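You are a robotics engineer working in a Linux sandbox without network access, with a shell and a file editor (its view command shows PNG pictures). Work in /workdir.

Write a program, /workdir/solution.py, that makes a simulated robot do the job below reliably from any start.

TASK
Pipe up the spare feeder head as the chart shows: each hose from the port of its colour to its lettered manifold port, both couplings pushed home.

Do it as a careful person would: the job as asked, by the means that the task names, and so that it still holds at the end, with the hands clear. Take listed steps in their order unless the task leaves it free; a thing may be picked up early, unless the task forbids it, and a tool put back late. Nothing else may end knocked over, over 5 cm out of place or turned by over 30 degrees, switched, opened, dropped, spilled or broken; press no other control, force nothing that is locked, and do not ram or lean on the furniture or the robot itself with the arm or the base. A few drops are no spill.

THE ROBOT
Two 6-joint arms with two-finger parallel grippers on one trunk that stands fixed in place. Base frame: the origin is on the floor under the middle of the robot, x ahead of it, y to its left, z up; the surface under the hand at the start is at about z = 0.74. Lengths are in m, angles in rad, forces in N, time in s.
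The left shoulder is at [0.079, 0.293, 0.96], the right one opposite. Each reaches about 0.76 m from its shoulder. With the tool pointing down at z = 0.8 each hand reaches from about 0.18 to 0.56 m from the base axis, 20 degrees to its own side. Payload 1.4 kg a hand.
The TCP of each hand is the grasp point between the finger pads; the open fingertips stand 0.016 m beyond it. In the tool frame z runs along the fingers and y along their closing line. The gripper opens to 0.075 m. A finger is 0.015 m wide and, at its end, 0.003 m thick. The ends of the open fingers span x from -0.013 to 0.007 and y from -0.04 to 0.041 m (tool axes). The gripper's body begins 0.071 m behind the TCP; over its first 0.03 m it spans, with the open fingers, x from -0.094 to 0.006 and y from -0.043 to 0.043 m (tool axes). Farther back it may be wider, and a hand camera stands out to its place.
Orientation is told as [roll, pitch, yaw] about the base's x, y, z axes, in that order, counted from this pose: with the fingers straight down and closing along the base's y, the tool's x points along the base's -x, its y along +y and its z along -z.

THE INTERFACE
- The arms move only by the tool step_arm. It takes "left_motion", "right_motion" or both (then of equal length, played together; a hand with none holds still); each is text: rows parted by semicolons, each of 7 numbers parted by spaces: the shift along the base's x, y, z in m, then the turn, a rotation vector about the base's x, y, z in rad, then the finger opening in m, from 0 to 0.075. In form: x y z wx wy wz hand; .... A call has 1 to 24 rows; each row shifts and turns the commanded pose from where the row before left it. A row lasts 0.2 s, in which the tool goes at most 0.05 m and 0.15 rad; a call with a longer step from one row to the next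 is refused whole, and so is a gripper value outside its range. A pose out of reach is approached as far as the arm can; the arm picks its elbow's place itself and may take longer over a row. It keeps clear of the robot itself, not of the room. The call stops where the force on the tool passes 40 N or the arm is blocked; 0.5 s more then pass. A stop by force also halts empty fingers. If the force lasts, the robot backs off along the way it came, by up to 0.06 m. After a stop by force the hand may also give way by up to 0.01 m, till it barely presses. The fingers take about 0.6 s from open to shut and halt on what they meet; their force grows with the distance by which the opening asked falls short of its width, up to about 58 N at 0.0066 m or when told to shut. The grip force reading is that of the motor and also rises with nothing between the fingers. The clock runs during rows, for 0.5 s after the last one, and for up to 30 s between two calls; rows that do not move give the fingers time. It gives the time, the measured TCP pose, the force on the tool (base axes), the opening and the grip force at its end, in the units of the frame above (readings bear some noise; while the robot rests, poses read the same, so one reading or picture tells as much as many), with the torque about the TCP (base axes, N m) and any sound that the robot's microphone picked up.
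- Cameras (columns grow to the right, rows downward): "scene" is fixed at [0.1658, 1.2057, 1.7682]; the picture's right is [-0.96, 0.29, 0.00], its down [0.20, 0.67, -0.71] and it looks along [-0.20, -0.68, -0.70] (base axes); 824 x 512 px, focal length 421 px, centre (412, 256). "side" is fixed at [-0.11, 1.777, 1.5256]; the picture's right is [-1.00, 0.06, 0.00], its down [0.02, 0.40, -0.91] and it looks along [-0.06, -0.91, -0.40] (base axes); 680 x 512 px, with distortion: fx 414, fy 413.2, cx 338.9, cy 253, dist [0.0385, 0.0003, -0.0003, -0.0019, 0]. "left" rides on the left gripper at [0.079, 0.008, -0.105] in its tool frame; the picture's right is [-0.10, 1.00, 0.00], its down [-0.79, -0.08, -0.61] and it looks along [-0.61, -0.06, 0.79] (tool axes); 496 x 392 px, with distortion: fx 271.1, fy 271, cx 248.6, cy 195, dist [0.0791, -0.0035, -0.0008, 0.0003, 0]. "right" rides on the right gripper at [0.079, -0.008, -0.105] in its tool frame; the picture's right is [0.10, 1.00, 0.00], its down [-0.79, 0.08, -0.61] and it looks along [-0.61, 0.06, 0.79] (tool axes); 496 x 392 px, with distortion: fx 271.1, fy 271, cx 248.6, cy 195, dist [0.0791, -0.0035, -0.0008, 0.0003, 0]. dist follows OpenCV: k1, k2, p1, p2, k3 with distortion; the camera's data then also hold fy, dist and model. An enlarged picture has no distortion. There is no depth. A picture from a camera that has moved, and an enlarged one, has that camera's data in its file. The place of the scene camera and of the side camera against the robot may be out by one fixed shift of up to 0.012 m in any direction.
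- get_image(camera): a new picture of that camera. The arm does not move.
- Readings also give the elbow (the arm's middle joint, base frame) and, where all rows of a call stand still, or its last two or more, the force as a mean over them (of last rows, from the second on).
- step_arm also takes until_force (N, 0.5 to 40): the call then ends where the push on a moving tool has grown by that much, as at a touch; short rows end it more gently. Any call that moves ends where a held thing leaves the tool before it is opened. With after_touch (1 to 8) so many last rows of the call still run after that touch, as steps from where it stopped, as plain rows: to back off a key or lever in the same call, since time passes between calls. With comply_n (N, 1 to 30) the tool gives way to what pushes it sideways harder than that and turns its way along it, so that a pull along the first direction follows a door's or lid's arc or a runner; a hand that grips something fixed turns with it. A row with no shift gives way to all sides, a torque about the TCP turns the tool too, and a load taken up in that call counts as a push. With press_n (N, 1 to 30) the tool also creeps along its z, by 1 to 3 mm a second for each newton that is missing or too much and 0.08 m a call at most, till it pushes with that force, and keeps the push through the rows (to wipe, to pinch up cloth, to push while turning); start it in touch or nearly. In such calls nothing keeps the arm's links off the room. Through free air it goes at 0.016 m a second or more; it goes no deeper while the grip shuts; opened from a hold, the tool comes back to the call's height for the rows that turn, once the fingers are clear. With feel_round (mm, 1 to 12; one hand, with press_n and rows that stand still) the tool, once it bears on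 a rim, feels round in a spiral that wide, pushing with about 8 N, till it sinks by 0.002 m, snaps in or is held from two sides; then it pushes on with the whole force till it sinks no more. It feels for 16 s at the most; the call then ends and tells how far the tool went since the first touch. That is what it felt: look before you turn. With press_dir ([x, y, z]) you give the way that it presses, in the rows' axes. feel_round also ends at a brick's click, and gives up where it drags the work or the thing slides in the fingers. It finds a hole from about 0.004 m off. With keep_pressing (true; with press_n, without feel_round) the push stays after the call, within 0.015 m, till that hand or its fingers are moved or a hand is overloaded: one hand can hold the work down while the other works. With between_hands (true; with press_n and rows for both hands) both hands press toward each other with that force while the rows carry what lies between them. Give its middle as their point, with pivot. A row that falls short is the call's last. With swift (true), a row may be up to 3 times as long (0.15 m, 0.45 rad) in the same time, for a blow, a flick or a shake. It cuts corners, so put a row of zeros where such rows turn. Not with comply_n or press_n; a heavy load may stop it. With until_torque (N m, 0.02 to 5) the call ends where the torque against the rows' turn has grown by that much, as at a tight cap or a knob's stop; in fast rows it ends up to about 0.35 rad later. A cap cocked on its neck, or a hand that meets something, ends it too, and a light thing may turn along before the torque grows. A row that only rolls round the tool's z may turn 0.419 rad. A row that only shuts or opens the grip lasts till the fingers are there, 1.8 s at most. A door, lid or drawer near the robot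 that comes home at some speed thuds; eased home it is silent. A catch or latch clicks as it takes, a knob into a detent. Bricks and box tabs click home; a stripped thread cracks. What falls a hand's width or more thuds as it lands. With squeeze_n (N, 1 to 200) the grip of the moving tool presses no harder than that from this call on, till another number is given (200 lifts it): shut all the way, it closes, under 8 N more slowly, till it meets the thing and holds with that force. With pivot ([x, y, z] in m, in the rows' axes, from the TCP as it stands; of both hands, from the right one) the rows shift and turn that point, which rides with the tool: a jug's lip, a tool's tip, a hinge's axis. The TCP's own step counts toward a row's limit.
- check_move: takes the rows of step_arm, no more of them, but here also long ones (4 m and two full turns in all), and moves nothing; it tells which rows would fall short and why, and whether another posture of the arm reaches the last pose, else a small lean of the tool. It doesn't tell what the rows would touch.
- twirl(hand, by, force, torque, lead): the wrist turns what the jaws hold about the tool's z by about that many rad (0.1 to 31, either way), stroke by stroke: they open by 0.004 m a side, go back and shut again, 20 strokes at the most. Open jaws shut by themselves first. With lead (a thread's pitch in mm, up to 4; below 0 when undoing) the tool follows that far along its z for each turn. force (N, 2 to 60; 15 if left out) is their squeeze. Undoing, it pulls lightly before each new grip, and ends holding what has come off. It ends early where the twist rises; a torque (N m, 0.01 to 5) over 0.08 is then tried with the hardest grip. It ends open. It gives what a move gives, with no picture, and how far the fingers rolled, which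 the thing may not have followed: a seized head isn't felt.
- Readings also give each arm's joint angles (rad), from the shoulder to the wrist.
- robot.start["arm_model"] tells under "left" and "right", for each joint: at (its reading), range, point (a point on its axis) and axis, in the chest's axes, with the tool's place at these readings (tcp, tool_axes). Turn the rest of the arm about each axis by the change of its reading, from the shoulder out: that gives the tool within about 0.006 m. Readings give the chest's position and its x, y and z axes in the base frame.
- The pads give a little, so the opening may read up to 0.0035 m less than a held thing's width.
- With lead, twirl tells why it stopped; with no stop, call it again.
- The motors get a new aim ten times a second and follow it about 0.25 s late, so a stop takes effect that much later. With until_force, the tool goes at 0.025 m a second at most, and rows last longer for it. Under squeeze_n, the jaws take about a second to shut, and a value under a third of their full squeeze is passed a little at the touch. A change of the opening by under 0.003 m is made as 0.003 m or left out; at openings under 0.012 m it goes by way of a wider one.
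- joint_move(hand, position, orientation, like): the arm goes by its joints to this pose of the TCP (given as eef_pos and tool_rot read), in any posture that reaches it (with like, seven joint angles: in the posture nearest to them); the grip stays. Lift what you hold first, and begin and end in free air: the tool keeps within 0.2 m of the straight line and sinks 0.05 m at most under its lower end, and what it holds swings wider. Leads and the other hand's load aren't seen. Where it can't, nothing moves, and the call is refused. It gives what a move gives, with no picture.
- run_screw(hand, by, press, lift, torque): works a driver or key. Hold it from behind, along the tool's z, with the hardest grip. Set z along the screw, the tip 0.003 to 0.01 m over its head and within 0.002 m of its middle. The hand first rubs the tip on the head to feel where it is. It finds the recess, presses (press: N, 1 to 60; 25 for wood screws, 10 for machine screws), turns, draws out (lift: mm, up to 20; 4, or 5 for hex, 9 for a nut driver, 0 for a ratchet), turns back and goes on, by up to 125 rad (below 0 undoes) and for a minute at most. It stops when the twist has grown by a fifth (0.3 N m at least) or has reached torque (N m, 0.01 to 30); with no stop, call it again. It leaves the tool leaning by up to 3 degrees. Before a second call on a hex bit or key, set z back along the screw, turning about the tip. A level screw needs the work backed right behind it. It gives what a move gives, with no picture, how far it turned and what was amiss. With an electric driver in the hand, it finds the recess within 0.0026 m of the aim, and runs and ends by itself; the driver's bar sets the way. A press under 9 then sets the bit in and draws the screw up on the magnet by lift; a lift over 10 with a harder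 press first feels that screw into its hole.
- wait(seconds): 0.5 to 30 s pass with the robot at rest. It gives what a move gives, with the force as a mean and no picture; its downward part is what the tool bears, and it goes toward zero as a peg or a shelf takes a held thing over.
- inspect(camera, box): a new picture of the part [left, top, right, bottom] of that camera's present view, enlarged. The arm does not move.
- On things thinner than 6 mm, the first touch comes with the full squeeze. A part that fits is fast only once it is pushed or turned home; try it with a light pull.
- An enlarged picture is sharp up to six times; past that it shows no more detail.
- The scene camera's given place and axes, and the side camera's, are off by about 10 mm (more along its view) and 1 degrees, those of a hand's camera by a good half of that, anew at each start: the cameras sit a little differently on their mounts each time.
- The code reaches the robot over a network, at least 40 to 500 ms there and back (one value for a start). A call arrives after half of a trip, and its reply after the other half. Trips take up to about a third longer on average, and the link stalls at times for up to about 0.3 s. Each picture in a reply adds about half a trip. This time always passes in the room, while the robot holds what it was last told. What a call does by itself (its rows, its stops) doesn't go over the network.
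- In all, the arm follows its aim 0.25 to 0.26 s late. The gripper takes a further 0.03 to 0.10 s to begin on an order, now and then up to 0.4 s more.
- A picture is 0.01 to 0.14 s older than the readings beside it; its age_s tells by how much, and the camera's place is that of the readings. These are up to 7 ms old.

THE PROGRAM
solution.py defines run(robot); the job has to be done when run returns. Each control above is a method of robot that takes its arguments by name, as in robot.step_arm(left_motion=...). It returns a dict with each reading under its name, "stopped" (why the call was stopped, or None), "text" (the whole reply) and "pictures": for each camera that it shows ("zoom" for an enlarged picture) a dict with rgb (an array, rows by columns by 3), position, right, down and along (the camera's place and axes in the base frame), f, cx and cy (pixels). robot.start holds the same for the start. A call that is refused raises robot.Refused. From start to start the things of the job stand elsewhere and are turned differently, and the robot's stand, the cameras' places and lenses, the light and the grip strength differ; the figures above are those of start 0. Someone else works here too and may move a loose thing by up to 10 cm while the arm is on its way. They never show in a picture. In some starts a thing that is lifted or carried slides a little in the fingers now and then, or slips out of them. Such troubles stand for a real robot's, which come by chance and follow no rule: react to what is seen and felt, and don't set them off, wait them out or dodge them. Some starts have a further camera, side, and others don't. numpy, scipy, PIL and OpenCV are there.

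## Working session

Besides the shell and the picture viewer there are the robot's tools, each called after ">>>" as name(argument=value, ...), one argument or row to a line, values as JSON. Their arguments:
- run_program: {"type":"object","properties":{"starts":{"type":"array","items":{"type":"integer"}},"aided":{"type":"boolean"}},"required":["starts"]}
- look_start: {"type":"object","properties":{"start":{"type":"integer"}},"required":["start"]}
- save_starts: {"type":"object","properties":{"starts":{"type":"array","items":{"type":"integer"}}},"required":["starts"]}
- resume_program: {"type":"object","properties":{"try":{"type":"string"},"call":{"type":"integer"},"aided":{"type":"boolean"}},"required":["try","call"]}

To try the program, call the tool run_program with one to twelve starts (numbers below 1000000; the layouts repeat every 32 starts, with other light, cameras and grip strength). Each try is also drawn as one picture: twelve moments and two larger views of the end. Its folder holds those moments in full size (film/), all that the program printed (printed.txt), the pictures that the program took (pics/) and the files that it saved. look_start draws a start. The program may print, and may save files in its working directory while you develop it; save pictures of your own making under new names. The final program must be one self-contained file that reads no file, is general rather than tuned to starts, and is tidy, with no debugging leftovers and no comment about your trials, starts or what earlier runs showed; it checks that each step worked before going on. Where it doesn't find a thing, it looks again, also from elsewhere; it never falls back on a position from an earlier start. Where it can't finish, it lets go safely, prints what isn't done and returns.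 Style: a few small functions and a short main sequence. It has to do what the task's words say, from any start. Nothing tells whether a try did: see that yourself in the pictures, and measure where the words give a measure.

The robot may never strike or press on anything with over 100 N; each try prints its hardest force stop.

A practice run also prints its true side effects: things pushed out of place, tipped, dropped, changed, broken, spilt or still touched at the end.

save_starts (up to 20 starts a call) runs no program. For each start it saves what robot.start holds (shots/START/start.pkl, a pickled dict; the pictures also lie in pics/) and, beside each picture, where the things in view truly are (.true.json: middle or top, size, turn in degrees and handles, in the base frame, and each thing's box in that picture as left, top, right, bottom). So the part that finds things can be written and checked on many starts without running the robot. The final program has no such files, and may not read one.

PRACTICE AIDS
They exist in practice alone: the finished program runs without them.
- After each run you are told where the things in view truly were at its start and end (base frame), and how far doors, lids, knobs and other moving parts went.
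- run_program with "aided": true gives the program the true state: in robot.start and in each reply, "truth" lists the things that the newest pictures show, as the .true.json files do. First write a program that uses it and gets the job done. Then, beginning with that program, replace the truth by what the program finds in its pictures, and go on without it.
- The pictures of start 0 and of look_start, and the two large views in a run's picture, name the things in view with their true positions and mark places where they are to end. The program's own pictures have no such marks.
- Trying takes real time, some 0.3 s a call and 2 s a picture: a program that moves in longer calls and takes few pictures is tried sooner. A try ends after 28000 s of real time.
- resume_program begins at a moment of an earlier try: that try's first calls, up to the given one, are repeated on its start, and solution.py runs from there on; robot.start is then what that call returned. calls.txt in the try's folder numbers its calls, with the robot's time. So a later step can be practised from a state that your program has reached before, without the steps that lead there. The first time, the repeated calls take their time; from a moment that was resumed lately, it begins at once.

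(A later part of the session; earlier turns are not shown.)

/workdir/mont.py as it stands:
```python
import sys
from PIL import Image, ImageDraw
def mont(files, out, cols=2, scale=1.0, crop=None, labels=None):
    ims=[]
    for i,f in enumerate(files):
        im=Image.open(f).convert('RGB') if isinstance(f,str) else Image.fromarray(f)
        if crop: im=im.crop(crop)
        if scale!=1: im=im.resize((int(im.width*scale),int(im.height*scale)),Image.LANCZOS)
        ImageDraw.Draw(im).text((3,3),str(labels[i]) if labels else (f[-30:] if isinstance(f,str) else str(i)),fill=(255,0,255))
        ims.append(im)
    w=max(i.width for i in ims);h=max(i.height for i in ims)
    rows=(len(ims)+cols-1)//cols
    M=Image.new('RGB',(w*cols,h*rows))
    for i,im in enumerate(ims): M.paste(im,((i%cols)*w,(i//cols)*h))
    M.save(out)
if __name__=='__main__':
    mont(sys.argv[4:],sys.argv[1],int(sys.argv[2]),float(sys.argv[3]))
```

```bash
cd /workdir; cat src/p2_head.py
```

```text
# ---------------------------------------------------------------- colours

# Hue in degrees and saturation of each colour, after dividing by the bench's own colour.
HUES = {"red": (0, 1.1), "yellow": (43, 0.72), "green": (136, 0.52), "blue": (-133, 0.7)}


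def light_and_chroma(image):
    light = image.mean(axis=-1) + 0.03
    red, green, blue = np.moveaxis(image, -1, 0) / light
    return light, (2 * red - green - blue) / 6 ** 0.5 + 1j * (green - blue) / 2 ** 0.5


def share(colour, image, ground=1.0):
    """How much of this colour each pixel holds, from 0 to 1. In the image the bench is (1, 1, 1)."""
    light, chroma = light_and_chroma(image)
    if colour == "white":
        return np.float32(np.clip((light / ground - 1.1) / 0.35, 0, 1) * np.clip((0.3 - abs(chroma)) / 0.12, 0, 1))
    hue, full = HUES[colour]
    chroma = chroma * np.exp(-1j * np.radians(hue))
    return np.float32(np.clip(1.4 * (chroma.real - 1.8 * abs(chroma.imag)) / full - 0.1, 0, 1))


def bench_colour(shot):
    """The colour of the bare bench in this picture: its known tint, as bright as it shows here."""
    pixels = shot.rgb[:len(shot.rgb) // 2:3, ::3].reshape(-1, 3) / shot.arm.tint
    light = pixels.mean(axis=1)
    plain = np.linalg.norm(pixels - light[:, None], axis=1) < 0.055 * light
    return np.float32(shot.arm.tint * np.median(light[plain] if plain.mean() > 0.05 else light))


# ---------------------------------------------------------------- the head, and calibration on it

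# The head's frame has its origin in the middle manifold port, x into the ports and y to the left.
PORT_Y = np.array([185, 140, 90, 45, 0, -45, -90, -140, -185, -230]) / 1000
PORT_HEIGHT = 0.040
MANIFOLD = [2, 3, 4, 5, 6]
COLOURED = [0, 1, 7, 8, 9]
FACE_STEP = 0.0005


def ports(head):
    return place(head, np.outer(PORT_Y, LEFT))


def disc(radius):
    """A round kernel with a soft edge; the radius is in pixels."""
    span = np.arange(-15, 16)
    return np.clip(radius + 0.5 - np.hypot(*np.meshgrid(span, span)), 0, 1).astype(np.float32)


def holes(shot, head, ys, zs):
    """Pixels of the dark, round holes that show in this part of the head's face."""
    light = shot.sample(place(head, grid(zs, ys)[..., ::-1])).max(axis=2)
    core, rim = disc(0.0046 / FACE_STEP), disc(0.007 / FACE_STEP)
    match = cv2.filter2D(light, -1, (rim - core) / (rim - core).sum() - core / core.sum())
    soft = cv2.GaussianBlur(light, (0, 0), 1.5)
    peaks = (match == cv2.dilate(match, np.ones((21, 21)))) & (match > 4)
    circle = about(UP, np.arange(0, 360, 15))[:, :2, 0].T / FACE_STEP
    found = []
    for row, col in np.argwhere(peaks[20:-20, 20:-20]) + 20:
        inner, outer = (soft[tuple(np.rint(circle * radius + [[row], [col]]).astype(int))] for radius in (0.002, 0.009))
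        if outer.min() > 1.45 * inner.max() + 4 and outer.max() < 1.6 * outer.min():
            fine = [(a - c) / (2 * (a - 2 * b + c)) * FACE_STEP
                    for a, b, c in (match[row - 1:row + 2, col], match[row, col - 1:col + 2])]
            found.append(shot.pixels(place(head, [0, ys[col] + fine[1], zs[row] + fine[0]])))
    return found


def ring_colours(shot, spots, radius):
    """The colour on a circle round each of these points of the head's face."""
    return np.median(shot.sample(spots[:, None] + radius * about(AHEAD, np.arange(0, 360, 15)) @ UP), axis=1)


def match_row(shot, pixels):
    """Match holes to the row of ports: a score, the head's pose, and the pixel of each port that shows."""
    spots = shot.on_level(pixels, BENCH + PORT_HEIGHT)
    ring, beyond = ring_colours(shot, spots, 0.013), ring_colours(shot, spots, 0.0175)
    ringed = np.linalg.norm(ring - beyond, axis=1) > 0.12 * np.linalg.norm(beyond, axis=1)
    unlike = np.isin(np.arange(len(PORT_Y)), MANIFOLD)[:, None] == ringed
    spots = spots[:, 0] + 1j * spots[:, 1]
    one, other, left, right = np.int32(combinations(*[range(len(spots))] * 2, *[range(len(PORT_Y))] * 2)).T
    along = (spots[one] - spots[other]) / np.maximum(PORT_Y[left] - PORT_Y[right], 1e-9)
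    middle = spots[one] - along * PORT_Y[left]
    gaps = abs((middle[:, None] + along[:, None] * PORT_Y)[..., None] - spots) + unlike
    scores = np.exp(-(gaps.min(axis=2) / 0.005) ** 2).sum(axis=1) * (abs(abs(along) - 1) < 0.12) * (along.imag > 0.8)
    best = scores.argmax()
    head = frame([middle[best].real, middle[best].imag, BENCH + PORT_HEIGHT], turn(UP * np.angle(along[best] / 1j)))
    return scores[best], head, {i: pixels[gap.argmin()] for i, gap in enumerate(gaps[best]) if gap.min() < 0.007}


def search_head(shot):
    """Look for the row of ports anywhere in a picture whose camera may be well askew."""
    pixels, matches, askew = [], [(0, None, {})], copy(shot)
    for ahead in (0.14, 0.18, 0.22, 0.27, 0.33):
        wall = frame([shot.eye[0] + ahead, shot.eye[1], BENCH + PORT_HEIGHT])
        for pixel in holes(shot, wall, np.arange(-0.36, 0.36, FACE_STEP), np.arange(-0.09, 0.08, FACE_STEP)):
            if all(np.linalg.norm(pixel - other) > 8 for other in pixels):
                pixels.append(pixel)
    for error in combinations(range(-12, 13, 4), range(-12, 13, 4), [0]) if pixels else []:
        askew.pose = frame(shot.eye, turn(np.radians(error)) @ shot.pose[:3, :3])
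        matches.append(match_row(askew, np.array(pixels)))
    _, head, seen = max(matches, key=lambda match: match[0])
    return (head, seen) if len(seen) >= 5 and 0 < len(set(seen) & set(MANIFOLD)) < len(seen) else (None, {})


def ports_near(shot, head, within):
    """The pixel of each port that shows within this distance of where it is expected."""
    span = np.arange(-within - 0.011, within + 0.011, FACE_STEP)
    found = {index: holes(shot, head, span + y, span) for index, y in enumerate(PORT_Y)}
    return {index: pixels[0] for index, pixels in found.items() if len(pixels) == 1}


# The corners of the open fingertips that stand out farthest in the hand's picture, in tool axes.
TIP_CORNERS = np.array([[0.0065, -0.0391, 0.0148], [0.0065, 0.0391, 0.0148]])


def fingertip_pixels(opened, shut):
    """The two open fingertips, from two pictures of the same place; None if they don't stand out."""
    ratio = np.divide(*(cv2.GaussianBlur(shot.rgb.max(axis=2) + 1, (0, 0), 0.8) for shot in (opened, shut)))
    ratio /= np.median(ratio)
    cover = np.clip((0.95 - ratio) / (0.95 - np.percentile(ratio, 3)), 0, 1)
    _, labels, sizes, _ = cv2.connectedComponentsWithStats(
        cv2.morphologyEx(np.uint8(cover > 0.45), cv2.MORPH_OPEN, np.ones((3, 3))))
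    tips = []
    for label in 1 + np.argsort(sizes[1:, cv2.CC_STAT_AREA])[-2:]:
        rows, cols = np.nonzero(labels == label)
        top = max(rows.min(), 3)
        col = cols[rows < top + 4].mean()
        tips.append([col, top + 2.5 - cover[top - 3:top + 3, int(col):int(col) + 2].mean(axis=1).sum()])
    tips, expected = np.array(sorted(tips)), opened.pixels(place(opened.tool_read, TIP_CORNERS), opened.read)
    return tips if len(tips) == 2 and np.abs(tips - expected).max() < 0.2 * opened.focal[0] else None


def whitening(shot, points):
    """Weighs the misses of these points' pixels, given that each joint has a little play."""
    _, pivots, axes = shot.arm.chain(shot.joints)
    base = shot.pixels(points)
    slopes = np.array([(shot.pixels(points - 1e-4 * np.cross(axis, points - pivot)) - base).ravel() / 1e-4
                       for pivot, axis in zip(pivots, axes)])
    slopes *= np.radians([0.1, 0.1, 0.1, 0.15, 0.2, 0.15])[:, None]
    return np.linalg.inv(np.linalg.cholesky(slopes.T @ slopes + np.eye(base.size) * (0.001 * shot.focal[0]) ** 2))


class Calibration:
    """Fits the head's pose, and each arm's joint offsets and camera mount, to what was seen."""
    SPREAD = np.r_[np.radians([1, 1, 1, 2.5, 2.5, 2.5]), 0.005, 0.005, 0.009, np.radians([0.5, 0.5, 0.5, 0.3])]
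    # Views of the ports: y along the head, distance, yaw, tilt, roll.
    VIEWS = {"left": [(0.08, 0.22, 0, 35, 0), (0, 0.28, 0, 35, 45), (-0.1, 0.28, -25, 35, -50), (-0.15, 0.22, 0, 33, 0),
                      (0.1, 0.26, -35, 20, 0), (0, 0.3, 0, 25, 0), (0.1, 0.25, 0, 30, -40), (-0.1, 0.25, -30, 30, 20)],
             "right": [(-0.12, 0.24, 0, 33, 0), (-0.12, 0.29, 10, 25, 0), (-0.14, 0.27, 10, 35, 45),
                       (-0.14, 0.27, 10, 35, -45), (-0.17, 0.24, 40, 25, 0), (-0.06, 0.26, 25, 35, 0),
                       (-0.17, 0.22, 0, 25, 0), (-0.1, 0.28, 30, 30, 30)]}

    def __init__(self, arms):
        self.arms, self.head = arms, None
        self.sightings, self.tips = [], []

    def misfit(self, values):
        self.head = frame(values[:3], turn(UP * values[3]))
        errors = values[4:].reshape(len(self.arms), -1)
        for arm, error in zip(self.arms, errors):
            arm.offsets, arm.mount, arm.play_angle = error[:6], error[6:12], error[12]
        misses = [(errors / self.SPREAD).ravel(), [(values[2] - BENCH - PORT_HEIGHT) / 0.0004]]
        for shot, indices, pixels, weight in self.sightings:
            shot.update()
            misses.append(weight @ (shot.pixels(ports(self.head)[indices]) - pixels).ravel())
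        for shot, pixels in self.tips:
            miss = shot.pixels(place(shot.tool_read, TIP_CORNERS), shot.read @ nudge(shot.arm.mount)) - pixels
            misses.append(miss.ravel() / shot.focal[0] / 0.001)
        return np.concatenate(misses)

    def fit(self):
        start = np.r_[self.head[:3, 3], change(frame(), self.head)[5],
                      np.ravel([np.r_[arm.offsets, arm.mount, arm.play_angle] for arm in self.arms])]
        self.misfit(least_squares(self.misfit, start, x_scale=0.01, max_nfev=12).x)

    def add(self, shot, seen):
        """Take in the ports seen in a picture, but for those that don't fit. False if too few do."""
        while len(seen) >= 4:
            indices, pixels = list(seen), np.array(list(seen.values()))
            self.sightings.append((shot, indices, pixels, whitening(shot, ports(self.head)[indices])))
            self.fit()
            misses = np.linalg.norm(shot.pixels(ports(self.head)[indices]) - pixels, axis=1)
            dbg('sighting', shot.arm.side, indices, misses.max().round(1))
            if misses.max() < 5:
                return True
            self.sightings.pop()
            del seen[indices[misses.argmax()]]
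        self.fit()
        return False

    def sight_fingertips(self, arm):
        """Find the fingertips in the hand's picture, and the bench's tint behind them."""
        for y in (0.09, 0.0, 0.18):
            arm.grip = WIDE
            arm.travel(frame([0.30, y + 0.06 * arm.sign, 0.87], FINGERS_DOWN))
            opened = arm.look([115, 50, 385, 215])
            arm.set_grip(0.0)
            tips = fingertip_pixels(opened, arm.look([115, 50, 385, 215]))
            if tips is not None:
                self.tips.append((opened, tips))
                colour = np.median(opened.rgb.reshape(-1, 3), axis=0)
                arm.tint = colour / colour.mean()
                return
        raise Failure("the %s camera doesn't show the fingertips" % arm.side)

    def find_head(self, arm):
        for y, tilt in ((0.19, 25), (0.05, 25), (0.33, 25), (0.15, 40), (-0.1, 30)):
            arm.travel(frame([0.32, y, 0.95], hand_axes(0, tilt)))
            shot = arm.look()
            self.head, seen = search_head(shot)
            if seen and self.add(shot, seen):
                return
        raise Failure("the feeder head wasn't found")

    def sight_ports(self, arm):
        good = 0
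        for y, *view in self.VIEWS[arm.side]:
            arm.travel(view_of(place(self.head, LEFT * y), *view))
            shot = arm.look()
            good += self.add(shot, ports_near(shot, self.head, 0.015) if good > 1 else search_head(shot)[1])
            if good == 5:
                break
        if good < 3:
            raise Failure("the %s camera doesn't show the ports" % arm.side)

    def coloured_ports(self):
        """The port of each colour."""
        rings = {index: [] for index in COLOURED}
        for shot, indices, *_ in self.sightings:
            for index, ring in zip(indices, ring_colours(shot, ports(self.head)[indices], 0.012) / bench_colour(shot)):
                rings.get(index, []).append(ring)
        rings = np.array([np.median(ring or [np.ones(3)], axis=0) for ring in rings.values()])
        found = {colour: COLOURED[share(colour, rings).argmax()] for colour in HUES if share(colour, rings).max() > 0.3}
        rest = set(COLOURED) - set(found.values())
        if len(rest) > 1:
            raise Failure("the ports' colours can't be told apart")
        return {**found, "white": rest.pop()}


def chart_rows(shot, head):
    """The colours of the chart's bars from row A down to row E; None if they don't all show."""
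    sheet = head @ frame([0.33, 0, 0.09], about(LEFT, -55) @ FINGERS_DOWN)
    image = shot.sample(place(sheet, grid(np.arange(-0.2, 0.2, 0.001), np.arange(0.3, -0.3, -0.001)))) / bench_colour(shot)
    light, chroma = light_and_chroma(image)
    paper = cv2.morphologyEx(np.uint8((light > 1.3) & (abs(chroma) < 0.3)), cv2.MORPH_CLOSE, np.ones((30, 1)))
    starts = {}
    for colour in HUES:
        bars = cv2.morphologyEx(np.uint8(share(colour, image) * paper > 0.4), cv2.MORPH_OPEN, np.ones((3, 25)))
        count, labels, sizes, _ = cv2.connectedComponentsWithStats(bars)
        if count < 2:
            return None
        rows, cols = np.nonzero(labels == 1 + sizes[1:, cv2.CC_STAT_AREA].argmax())
        starts[colour] = np.array([rows[cols < cols.min() + 5].mean(), cols.min()])
    order = sorted(starts, key=lambda colour: starts[colour][0])
    steps = np.diff([starts[colour][0] for colour in order])
    row, col = np.int32(2 * starts[order[0]] - starts[order[1]])
    letter_above = np.mean(light[row - 8:row + 8, col - 22:col - 6] < 0.9) > 0.5
    order.insert(steps.argmax() + 1 if steps.max() > 1.5 * steps.min() else 0 if letter_above else 4, "white")
    dbg('chart', starts, letter_above)
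    return order if np.ptp([col for _, col in starts.values()]) < 0.8 * steps.sum() else None


def read_chart(arm, head):
    """The manifold port of each colour."""
    for yaw, tilt in ((0, 42), (-15, 42), (15, 50)):
        arm.travel(view_of(place(head, [0.3, 0, 0.03]), 0.47, yaw, tilt))
        order = chart_rows(arm.look(), head)
        if order:
            return dict(zip(order, MANIFOLD))
    raise Failure("the chart can't be read")
```

```bash
cd /workdir; python sm.py 031; ls runs | tail -20; cat fl.sh; cat mm.py; cat cl.py
```

```text
031_start17 
  R@51  P.* ? P.*
  W@110  r25v l90v P.* P.*
  Y@202  r90v l72v P.* P.*
  B@291  l54v l90v P.* ? P.*
  G@381  l90v ? l54v P/.* ? P/.....v P/.....v P.....v P.....gvg Uv P.* P.....  end@900 3601 cpu 118
031_start20 
  R@51  l90v P/v P.* P.*
  W@146  r25v l25v P~ P/.v l25v ? l54v P.* P.*
  Y@295  r90v P.* ? ? ?g Uv l25v ? ? ? ? ? ? ? ?
  B@395  l72v P.* ? P/.*
  G@469  l25v P.* l54v P/.*
  Y@555  ? ? ? ? ? ? ? ? ? ? ? ? ? ? ? ?  end@593 2987 cpu 86
031_start23 
  R@51  P.* P.*
  W@110  r54v P.* P.*
  Y@184  r25v P.* P.*
  B@259  l90v P.* Pv P.*
  G@346  l25v P.* l54v P.*g
  S@440 0123456789  end@519 2037 cpu 53
031_start25 
  R@51  P.* P.*
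  W@112  r25v P.* P.*
  Y@187  l90v P.* P.*
  B@261  l72v P.* P.*
  G@336  P..* ? ? P/.v P/.g*g
  S@439 0123456789  end@517 2126 cpu 53
031_start28 
  R@51  l90v P.* P.*
  W@123  r25v P.* P.v P.*
  Y@213  r54v P.* P.*
  B@289  l90x l54v P.* P.*
  G@372  l54v P.* l25x l54v P.*g
  S@472 0123456789  end@544 2236 cpu 62
031_start29 
  R@51  P.* P.*
  W@110  r54v P.* P.*
  Y@188  r108v P.* l72v P.*
  B@277  l72v P.* P.*
  G@352  l54v P.* P.*g
  S@432 0123456789  end@504 1950 cpu 56
031_start31 
  R@51  l162~ ? ? ? ? ? ? ? ?
  W@72  r72v P.* P.*
  Y@147  r108v P.* P.*
  B@224  l72x l108x l108v l72v P.* P.*
  G@333  l108v P.* P.*
  R@407  l54~ l54v l90v l108v P.* P/x P/x l54v P.vg Uv P.v P~ l90~ r25v P.* P/.*g
  S@663 0123456789  end@727 2842 cpu 100
031_start34 
  R@52  l108v l54v P.* P.*
  W@141  ? r54v P.* Pv ? P/.*
  Y@230  P.* P.*
  B@287  P.* ? P/.*
  G@347  l25v P.* P.*g
  S@427 0123456789  end@493 1885 cpu 53
031_start36 
  R@52  P.* P.*
  W@110  r25v l25v l25v l108v l90v Px l108v l54v P.* P.*
  Y@298  r72v P.* P.*
  B@371  l72v P.* P.*
  G@444  l54v P.* ? ? l72V l72v l25/v P.*g
  S@564 01234567!89
  R@628  ? ? ?g Uv P.* P/.*g
  S@705 0123456789  end@769 3102 cpu 87
031_start38 
  R@53  l162v P.* P.*
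  W@128  l54v l25v l72v ? ? l126v P.* P.*
  Y@253  r72v P/.* P.*
  B@328  l72v P.* P.*
  G@402  l126v P/.* P/.*g
  S@480 0123456789  end@544 2223 cpu 69
031_start43 
  R@57  P.* P.*
  W@116  P.* P/V P/v P.*
  Y@202  r54v P.* P.*
  B@277  l72v P.* P.*
  G@352  l108v P.* P.*g
  S@434 0123456789  end@498 2007 cpu 55
031_start47 
  R@51  l144v P.* ? ? l54v ? P.*
  W@143  r54v ? l25v P.* P.*
  Y@241  r126v l72v l72v P.v P.v l54v l25v ? l108v l108v l108v l72v P.* l72v l72v ? ? ?g Uv r54v P.* P/.*
  B@577  P.* ? P.*
  G@637  l54v P.* P....*g
  S@759 0123456789  end@826 3237 cpu 111
028_start22
028_start26
028_start3
028_start30
028_start7
028_start8
029_start3
030_start30
031_start17
031_start20
031_start23
031_start25
031_start28
031_start29
031_start31
031_start34
031_start36
031_start38
031_start43
031_start47
#!/bin/sh
# compact log: fl.sh RUN [lo hi]
grep -v -e cand -e " push " -e sighting -e eased -e " down \[" -e "\] at " -e "\] gap" -e chart -e "\] picked" -e "\] close [LR]" -e "\] landings" -e regrip runs/$1/dbg.txt | sed -e 's/np.float64//g' -e 's/ t\(88\|89\|90\|91\|92\))/)/g' -e 's/0\.\([0-9]\)/.\1/g' -e 's/z\[[^]]*\] //' -e 's/side//' -e 's/  */ /g' -e 's/\(find [a-z]*\) \[[^]]*\]/\1/' -e 's/ \(left\|right\) \[[^]]*\]//' -e 's/\[ /[/g' -e 's/\. / /g' | awk -F'[][]' -v lo=${2:-0} -v hi=${3:-9999} '$2>=lo && $2<=hi' | cut -c1-150
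import sys,lg
from mont import mont
def mm(spec,cols=4,scale=0.7,flip=True,out='v/a.png'):
    I=[];Lb=[]
    for run,calls in spec:
        P=dict(lg.pics(run))
        for c in calls:
            im=lg.img(P[c]);I.append(im[::-1,::-1].copy() if flip else im);Lb.append('%s:%d'%(run.split('start')[-1],c))
    mont(I,out,cols,scale,labels=Lb)
if __name__=='__main__':
    spec=[]
    for a in sys.argv[3:]:
        r,c=a.split(':');spec.append((r,[int(x) for x in c.split(',')]))
    mm(spec,int(sys.argv[1]),float(sys.argv[2]))
import lg,sys,numpy as np
st,L=lg.load(sys.argv[1]);side=sys.argv[4] if len(sys.argv)>4 else 'left'
for i in range(int(sys.argv[2])-1,int(sys.argv[3])):
    n,k,r=L[i]
    if side+'_eef_pos' not in r: print(i+1,n);continue
    rows=[x for x in k.get(side+'_motion','').split(';') if x]
    tot=np.array([x.split() for x in rows],float)[:,:3].sum(0) if rows else 0
    print(i+1,len(rows),np.round(tot,3),np.round(r[side+'_eef_pos'],3),np.degrees(r[side+'_tool_rot']).round(),np.round(r[side+'_force']),r[side+'_width'],np.round(r[side+'_joint angles'],2)[[0,1,3,4,5,6]],str(r['stopped'] or '')[:60],r.get('heard') or '')
```

```bash
cd /workdir; grep -nE "\] (at|ring|sight|eased|find|picked|spread|set down|unplugged) " runs/031_start17/dbg.txt | cut -c1-220 | sed -n 30,200p
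```

```text
126:[184] sight fit 0.63 hold [ 1.   0.5 -1.8  0.2  0.1 -1.3]
127:[184] ring 0.88 [ 1.  -0.8  1. ]
128:[186] at [-3.9  0.4  1.8] (0.453 0.311 0.781 h0 t90)
139:[197] eased [ 0.7  0.9 -1.6] in 10.5
141:[202] find yellow [1] right [ 0.4565 -0.1535  0.746 ] R c1.17 s0.090 [ 0.467 -0.19 ] h26 z[ 0.5 -0. ] side+1  (0.558 -0.089 8 h22 t90) (0.577 -0.149 8 h21 t90)
145:[209] picked 0.0045 (0.559 -0.089 8 h20 t90) (0.582 -0.160 8 h16 t90)
147:[213] set down True 0.0045 None (0.436 -0.278 8 h-68 t90) (0.328 -0.298 9 h-84 t86)
153:[217] find yellow [1] right [ 0.3226 -0.2234  0.7478] L c1.00 s0.072 [ 0.317 -0.238] h-78 z[ 0.5 -0. ] side+1  (0.436 -0.278 8 h-68 t90) (0.328 -0.299 8 h-85 t90)
157:[226] picked 0.0048 (0.435 -0.278 8 h-68 t90) (0.333 -0.298 9 h-80 t91)
159:[230] set down True 0.0048 None (0.419 -0.204 8 h-74 t90) (0.336 -0.224 10 h-77 t84)
165:[234] find yellow [1] left [ 0.3227 -0.1934  0.7478] L c0.01 s0.025 [ 0.331 -0.212] h-81 z[0.5 0. ] side+1 PLUG (0.419 -0.204 8 h-74 t90) (0.336 -0.225 8 h-79 t90)
170:[241] picked 0.016 (0.419 -0.204 8 h-74 t90) (0.332 -0.225 9 h-80 t90)
171:[241] spread 0.75 [0.3861 0.4039]
172:[248] sight fit 0.66 hold [ 4.1  0.1 -1.8  1.1  0.9  0.6]
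173:[248] ring 0.76 [-0.3  0.8  1.1]
174:[250] at [-4.1  0.5  1.5] (0.451 0.219 0.781 h0 t90)
184:[260] eased [ 1.8  0.3 -2.7] in 11.3
187:[264] find yellow [-1, 1] left [0.3861 0.4439 0.7478] L c0.00 s0.025 [0.386 0.367] h36 z[0.5 0. ] side-1 PLUG (0.403 0.371 8 h38 t90) (0.467 0.218 40 h0 t90)
192:[271] picked 0.016 (0.403 0.372 8 h38 t90) (0.467 0.218 40 h0 t90)
193:[274] sight fit 0.68 hold [ 5.2  0.4 -1.5 -0.1 -0.5 -0.7]
194:[274] ring 0.84 [ 0.  -0.3  0.8]
195:[276] at [-2.3 -1.1  1.5] (0.454 0.357 0.780 h0 t91)
206:[287] eased [-0.3  1.3  0.9] in 10.1
212:[291] find blue [-1] left [0.6335 0.262  0.746 ] L c1.97 s0.054 [0.605 0.227] h-80 z[0.5 0. ] side+1  (0.663 0.166 8 h-102 t90) (0.604 0.178 8 h-101 t90)
216:[298] picked 0.0048 (0.663 0.166 8 h-101 t90) (0.595 0.181 9 h-115 t90)
218:[303] set down True 0.0048 None (0.321 0.295 11 h160 t99) (0.410 0.323 14 h168 t98)
224:[307] find blue [-1] left [0.3836 0.4648 0.7478] L c1.30 s0.090 [0.337 0.378] h-89 z[ 0.5 -0. ] side+1  (0.321 0.284 11 h150 t99) (0.387 0.325 19 h155 t87)
228:[314] picked 0.0045 (0.321 0.284 11 h150 t99) (0.380 0.320 13 h151 t80)
230:[319] set down True 0.0045 None (0.383 -0.183 9 h178 t90) (0.365 -0.162 17 h159 t82)
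236:[323] find blue [-1] left [ 0.4283 -0.1303  0.7478] L c0.01 s0.025 [ 0.361 -0.139] h-10 z[0.5 0. ] side-1 PLUG (0.382 -0.182 9 h-180 t92) (0.381 -0.145 9 h170 t90)
241:[330] picked 0.016 (0.380 -0.182 9 h-179 t93) (0.381 -0.146 9 h170 t90)
242:[330] spread 1.0 [ 0.3739 -0.0223]
243:[336] sight fit 0.64 hold [ 2.1  0.4 -1.4 -0.3 -0.7  0.1]
244:[336] ring 0.77 [ 0.2 -0.5  1.1]
245:[338] at [-4.9 -0.5  1.9] (0.451 0.172 0.781 h-180 t90)
256:[349] eased [-1.6 -0.4 -0.5] in 11.4
259:[353] find blue [-1, 1] left [ 0.3739 -0.0623  0.7478] None (0.346 0.024 9 h129 t90) (0.467 0.173 40 h-180 t90)
262:[355] find blue [-1, 1] left [0.3641 0.0178 0.7398] L c0.00 s0.025 [0.332 0.04 ] h-52 z[ 0.5 -0. ] side+1 PLUG (0.346 0.024 9 h129 t90) (0.467 0.173 40 h-180 t90)
267:[362] picked 0.0163 (0.345 0.022 9 h129 t91) (0.467 0.173 40 h-180 t90)
268:[365] sight fit 0.67 hold [ 3.5  1.4 -2.1 -7.2  1.1  0. ]
269:[365] ring 0.83 [ 0.9 -1.   1. ]
270:[367] at [-4.6  0.5 -0.4] (0.452 -0.057 0.779 h-180 t91)
280:[377] eased [-0.8  1.6 -1.4] in 10.8
282:[381] find green [-1] left [0.56  0.439 0.746] L c1.07 s0.090 [0.553 0.467] h-3 z[0.5 0. ] side-1  (0.669 0.480 8 h10 t90) (0.681 0.421 8 h10 t90)
286:[388] picked 0.0048 (0.669 0.481 8 h10 t90) (0.681 0.421 8 h10 t90)
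288:[393] set down True 0.0048 None (0.424 -0.168 11 h133 t98) (0.439 -0.157 10 h125 t94)
294:[397] find green [-1] left [ 0.3849 -0.102   0.7478] None (0.425 -0.169 10 h139 t94) (0.440 -0.157 10 h125 t94)
299:[401] find green [-1] right [ 0.4131 -0.1924  0.7398] L c1.30 s0.054 [ 0.388 -0.142] h-41 z[0.5 0. ] side+1  (0.425 -0.169 10 h139 t94) (0.440 -0.157 10 h125 t94)
303:[410] picked 0.0054 (0.424 -0.171 10 h139 t94) (0.440 -0.157 10 h125 t94)
305:[415] set down True 0.0054 None (0.411 0.272 12 h179 t93) (0.395 0.373 9 h-168 t92)
310:[419] find green [-1] left [0.3833 0.4048 0.7478] L c0.80 s0.025 [0.376 0.374] h13 z[ 0.5 -0. ] side-1 PLUG (0.408 0.273 8 h-177 t90) (0.395 0.373 9 h-167 t93)
315:[426] picked 0.0157 (0.407 0.273 9 h-177 t90) (0.394 0.373 9 h-166 t92)
316:[426] spread 1.0 [ 0.3735 -0.1123]
317:[433] sight fit 0.64 hold [ 6.1  0.1  0.2  0.2 -0.  -0.2]
318:[433] ring 0.77 [0.  0.  1.1]
319:[435] at [-3.7  1.7  0.8] (0.453 0.084 0.780 h-180 t91)
331:[447] eased [ 0.   0.6 -0.3] in 10.4
334:[451] find green [-1, 1] left [ 0.3735 -0.1523  0.7478] None (0.378 -0.077 9 h131 t90) (0.467 0.083 40 h179 t90)
336:[455] find green [-1, 1] right [ 0.4131 -0.1924  0.7398] L c0.75 s0.025 [ 0.36  -0.064] h-45 z[ 0.5 -0. ] side+1 PLUG (0.378 -0.077 9 h131 t90) (0.467 0.083 40 h179 t90)
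341:[463] picked 0.016 (0.378 -0.079 9 h125 t90) (0.467 0.083 40 h-180 t90)
342:[466] sight fit 0.58 hold [-2.5  0.4 -0.6 -0.4  0.5  0. ]
343:[466] ring 0.57 [ 0.  -0.5  1.2]
344:[468] at [-6.8 -1.6  0.6] (0.446 -0.014 0.779 h179 t89)
351:[475] eased [-1.5 -2.7 -0.1] in 0.7
353:[478] sight fit 0.57 hold [-1.8  0.2 -1.  -0.1  0.3  0.3]
354:[478] ring 0.56 [ 0.5 -0.4  0.6]
355:[480] at [-7.8 -0.3  0.7] (0.447 -0.013 0.779 h179 t89)
362:[487] eased [-1.2 -2.2  1. ] in 0.7
364:[490] sight fit 0.59 hold [-2.2  0.4 -0.5  0.   0.4  0.2]
365:[490] ring 0.54 [-0.2 -0.   0.9]
366:[492] at [-8.7 -0.5 -0.9] (0.446 -0.013 0.778 h179 t89)
374:[500] eased [-2.1 -0.9 -0.1] in 0.4
376:[503] sight fit 0.59 hold [-2.2  0.4 -0.8 -0.4  0.4 -0. ]
377:[503] ring 0.56 [-0.4 -0.1  0.7]
378:[505] at [-9.5  0.7 -1.4] (0.445 -0.012 0.776 h179 t89)
387:[514] eased [-1.7 -1.2  0.3] in 0.0
389:[517] sight fit 0.60 hold [-2.8  0.2 -0.2 -0.2  0.7  0. ]
390:[517] ring 0.54 [-0.6  0.1  0.9]
391:[519] at [-9.4 -0.8  1.4] (0.444 -0.013 0.780 h179 t89)
400:[528] eased [-1.5 -2.8 -0.1] in -0.2
403:[530] set down True 0.016 None (0.347 -0.103 9 h110 t88) (0.467 0.083 40 h-180 t91)
406:[534] find green [-1, 1] left [ 0.3295 -0.0847  0.74  ] L c0.14 s0.025 [ 0.377 -0.07 ] h-49 z[0.5 0.2] side+1 PLUG (0.391 -0.085 9 h133 t90) (0.467 0.083 40 h-180 t89)
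411:[541] picked 0.016 (0.390 -0.086 9 h128 t90) (0.467 0.083 40 h-180 t90)
412:[544] sight fit 0.68 hold [ 2.8 -0.7  1.8  4.2  0.1  1. ]
413:[544] ring 0.57 [-0.   0.5  0.9]
414:[546] at [-7.4  0.2 -0.2] (0.447 -0.013 0.778 h179 t90)
422:[554] eased [-1.5  0.4  0.6] in 0.5
424:[557] sight fit 0.69 hold [ 3.  -0.4  1.7  3.2  0.2  0.6]
425:[557] ring 0.79 [-0.4 -0.3  0.8]
426:[559] at [-9.8  0.5 -1.5] (0.444 -0.013 0.776 h179 t89)
435:[568] eased [-1.5 -2.   0.6] in 0.2
437:[571] sight fit 0.69 hold [ 2.9 -0.2  1.8  2.8  0.2  0.3]
438:[571] ring 0.79 [-0.2 -0.2  0.9]
439:[573] at [-9.5 -1.4 -3.7] (0.445 -0.014 0.775 h179 t90)
447:[581] eased [-1.2 -1.9  0.3] in 0.1
449:[584] sight fit 0.69 hold [ 2.3 -0.2  1.9  2.3  0.3  0.4]
450:[584] ring 0.79 [ 0.6 -0.2  0.9]
451:[586] at [-9.5 -1.2 -1. ] (0.445 -0.014 0.778 h179 t89)
460:[595] eased [-3.7  1.5  0.7] in 0.7
462:[598] sight fit 0.68 hold [2.5 0.1 1.8 1.9 0.3 0.3]
463:[598] ring 0.78 [-0.1 -0.4  1. ]
464:[600] at [-8.6 -1.   1.1] (0.446 -0.014 0.780 h179 t89)
472:[608] eased [-1.2 -1.8 -0.5] in 0.6
475:[610] set down True 0.0157 None (0.331 -0.063 9 h120 t90) (0.467 0.083 40 h-180 t90)
478:[614] find green [-1, 1] left [ 0.3166 -0.0473  0.74  ] L c0.00 s0.025 [ 0.323 -0.053] h-68 z[ 0.5 -0. ] side+1 PLUG (0.333 -0.071 10 h114 t91) (0.467 0.083 40 h-180 t90)
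483:[621] picked 0.017 (0.329 -0.073 10 h112 t92) (0.467 0.083 40 h-180 t90)
484:[624] sight fit 0.65 hold [  1.8   2.8  -1.5 -24.5   1.8   0.9]
485:[624] ring 0.79 [ 0.3 -0.4  1.5]
486:[626] at [-8.9 -1.3 -1.6] (0.445 -0.015 0.779 h179 t89)
494:[634] eased [-0.6 -2.8 -0.6] in 0.5
496:[637] sight fit 0.65 hold [  1.8   2.9  -2.7 -24.9   1.8   0.5]
497:[637] ring 0.79 [-0.5 -0.2  0.8]
498:[639] at [-9.1  0.4 -0.4] (0.444 -0.012 0.778 h179 t89)
507:[648] eased [-1.  -1.4  0. ] in 0.6
509:[651] sight fit 0.64 hold [ 2.  -1.7 -2.4 19.6  1.7  0.1]
510:[651] ring 0.79 [-0.6 -0.3  1. ]
511:[653] at [-8.9 -1.  -4.2] (0.444 -0.014 0.775 h178 t89)
519:[661] eased [-1.9 -1.2  0. ] in 0.3
521:[664] sight fit 0.65 hold [ 2.  -1.8 -2.6 19.8  1.7 -0.1]
522:[664] ring 0.79 [0.4 0.1 1.1]
523:[666] at [-9.3 -0.3 -2.2] (0.445 -0.013 0.777 h178 t89)
530:[673] eased [-3.6  0.3 -0.5] in 0.1
532:[676] sight fit 0.64 hold [ 2.  -1.7 -2.4 19.7  1.7 -0.1]
533:[676] ring 0.79 [-0.2 -0.4  1. ]
534:[678] at [-10.2  -0.7   1.6] (0.444 -0.014 0.781 h178 t89)
543:[687] eased [-1.9 -1.5  0.2] in 0.6
546:[689] set down True 0.0166 None (0.369 -0.125 14 h137 t92) (0.467 0.083 40 h-180 t90)
549:[693] find green [-1, 1] left [ 0.3534 -0.1092  0.74  ] L c0.00 s0.025 [ 0.355 -0.098] h-60 z[ 0.5 -0. ] side+1 PLUG (0.367 -0.113 10 h121 t92) (0.467 0.083 40 h-180 t90)
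554:[700] picked 0.0166 (0.366 -0.113 10 h121 t91) (0.467 0.083 40 h-180 t90)
555:[703] sight fit 0.65 hold [ 2.4 -2.5 -2.4 23.5  1.1  0. ]
556:[703] ring 0.79 [ 0.  -0.2  1.1]
557:[705] at [-9.2  1.  -2.5] (0.445 -0.012 0.776 h178 t89)
565:[713] eased [-1.3 -0.5  0.8] in 0.5
567:[716] sight fit 0.65 hold [ 2.4 -2.6 -2.3 23.6  1.4 -0.2]
568:[716] ring 0.79 [-0.3  0.1  1.1]
569:[718] at [-10.3  -0.4  -0.5] (0.443 -0.014 0.779 h178 t89)
579:[728] eased [-1.6 -1.4 -0.3] in 0.1
581:[731] sight fit 0.64 hold [ 1.9 -2.8 -1.8 23.8  1.7 -0.2]
582:[731] ring 0.79 [-0.1 -0.2  0.9]
583:[733] at [-9.3 -0.4 -2.4] (0.444 -0.014 0.777 h178 t89)
591:[741] eased [-2.  -0.8 -0.2] in 0.7
593:[744] sight fit 0.65 hold [ 2.4 -2.6 -2.4 23.8  1.4 -0.2]
594:[744] ring 0.79 [ 0.3 -0.1  1.1]
595:[746] at [-8.4  1.3 -3. ] (0.446 -0.012 0.776 h178 t89)
602:[753] eased [-2.2 -1.8  0.3] in 0.4
604:[756] sight fit 0.64 hold [ 2.2 -2.8 -2.1 23.8  1.5 -0.3]
605:[756] ring 0.79 [-0.1 -0.   1. ]
606:[758] at [-10.5  -1.7   0.3] (0.443 -0.015 0.780 h178 t89)
625:[777] eased [-5.2 -0.6  5.9] in 2.8
633:[787] eased [-1.8  1.2 -0.7] in 4.2
636:[789] set down True 0.017 None (0.316 -0.119 12 h106 t91) (0.467 0.083 40 h-180 t90)
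639:[795] unplugged 0.016 pop None
642:[799] set down True 0.016 None (0.332 0.258 17 h126 t93) (0.417 0.451 13 h164 t91)
647:[803] find green [-1] left [0.3878 0.468  0.7478] L c0.00 s0.025 [0.4  0.46] h0 z[ 0.5 -0. ] side-1 PLUG (0.332 0.258 17 h126 t93) (0.419 0.455 9 h-177 t91)
652:[810] picked 0.016 (0.332 0.258 17 h126 t93) (0.419 0.456 9 h-176 t91)
653:[810] spread 0.75 [ 0.3836 -0.0936]
654:[817] sight fit 0.62 hold [-1.5  0.4 -1.1 -0.8  0.5 -0.3]
655:[817] ring 0.75 [0.  0.1 1.3]
656:[819] at [-4.2 -0.7  1.5] (0.451 0.082 0.781 h-180 t90)
667:[830] eased [ 0.8 -0.2 -2. ] in 10.2
670:[834] find green [-1, 1] left [ 0.3836 -0.1336  0.7478] L c0.00 s0.025 [ 0.357 -0.074] h-58 z[ 0.5 -0. ] side-1 PLUG (0.369 -0.091 9 h124 t90) (0.467 0.083 40 h179 t90)
675:[841] picked 0.0166 (0.368 -0.094 9 h128 t90) (0.467 0.083 40 h179 t90)
676:[844] sight fit 0.66 hold [ 0.9 -1.9 -2.3 18.9  0.2 -0.5]
677:[844] ring 0.80 [ 0.3 -0.4  1.5]
678:[846] at [-8.1  0.3 -0.4] (0.447 -0.013 0.779 h179 t90)
685:[853] eased [-2.6 -0.5 -0.3] in 0.3
687:[856] sight fit 0.65 hold [ 0.8 -1.9 -2.1 19.2  0.3 -0.3]
688:[856] ring 0.79 [-0.1 -0.2  1.1]
689:[858] at [-8.1 -0.8 -0.2] (0.446 -0.014 0.779 h179 t89)
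696:[865] eased [-1.  -1.5  0.5] in 0.2
698:[868] sight fit 0.65 hold [ 1.3 -1.8 -2.3 19.4  0.  -0.2]
```

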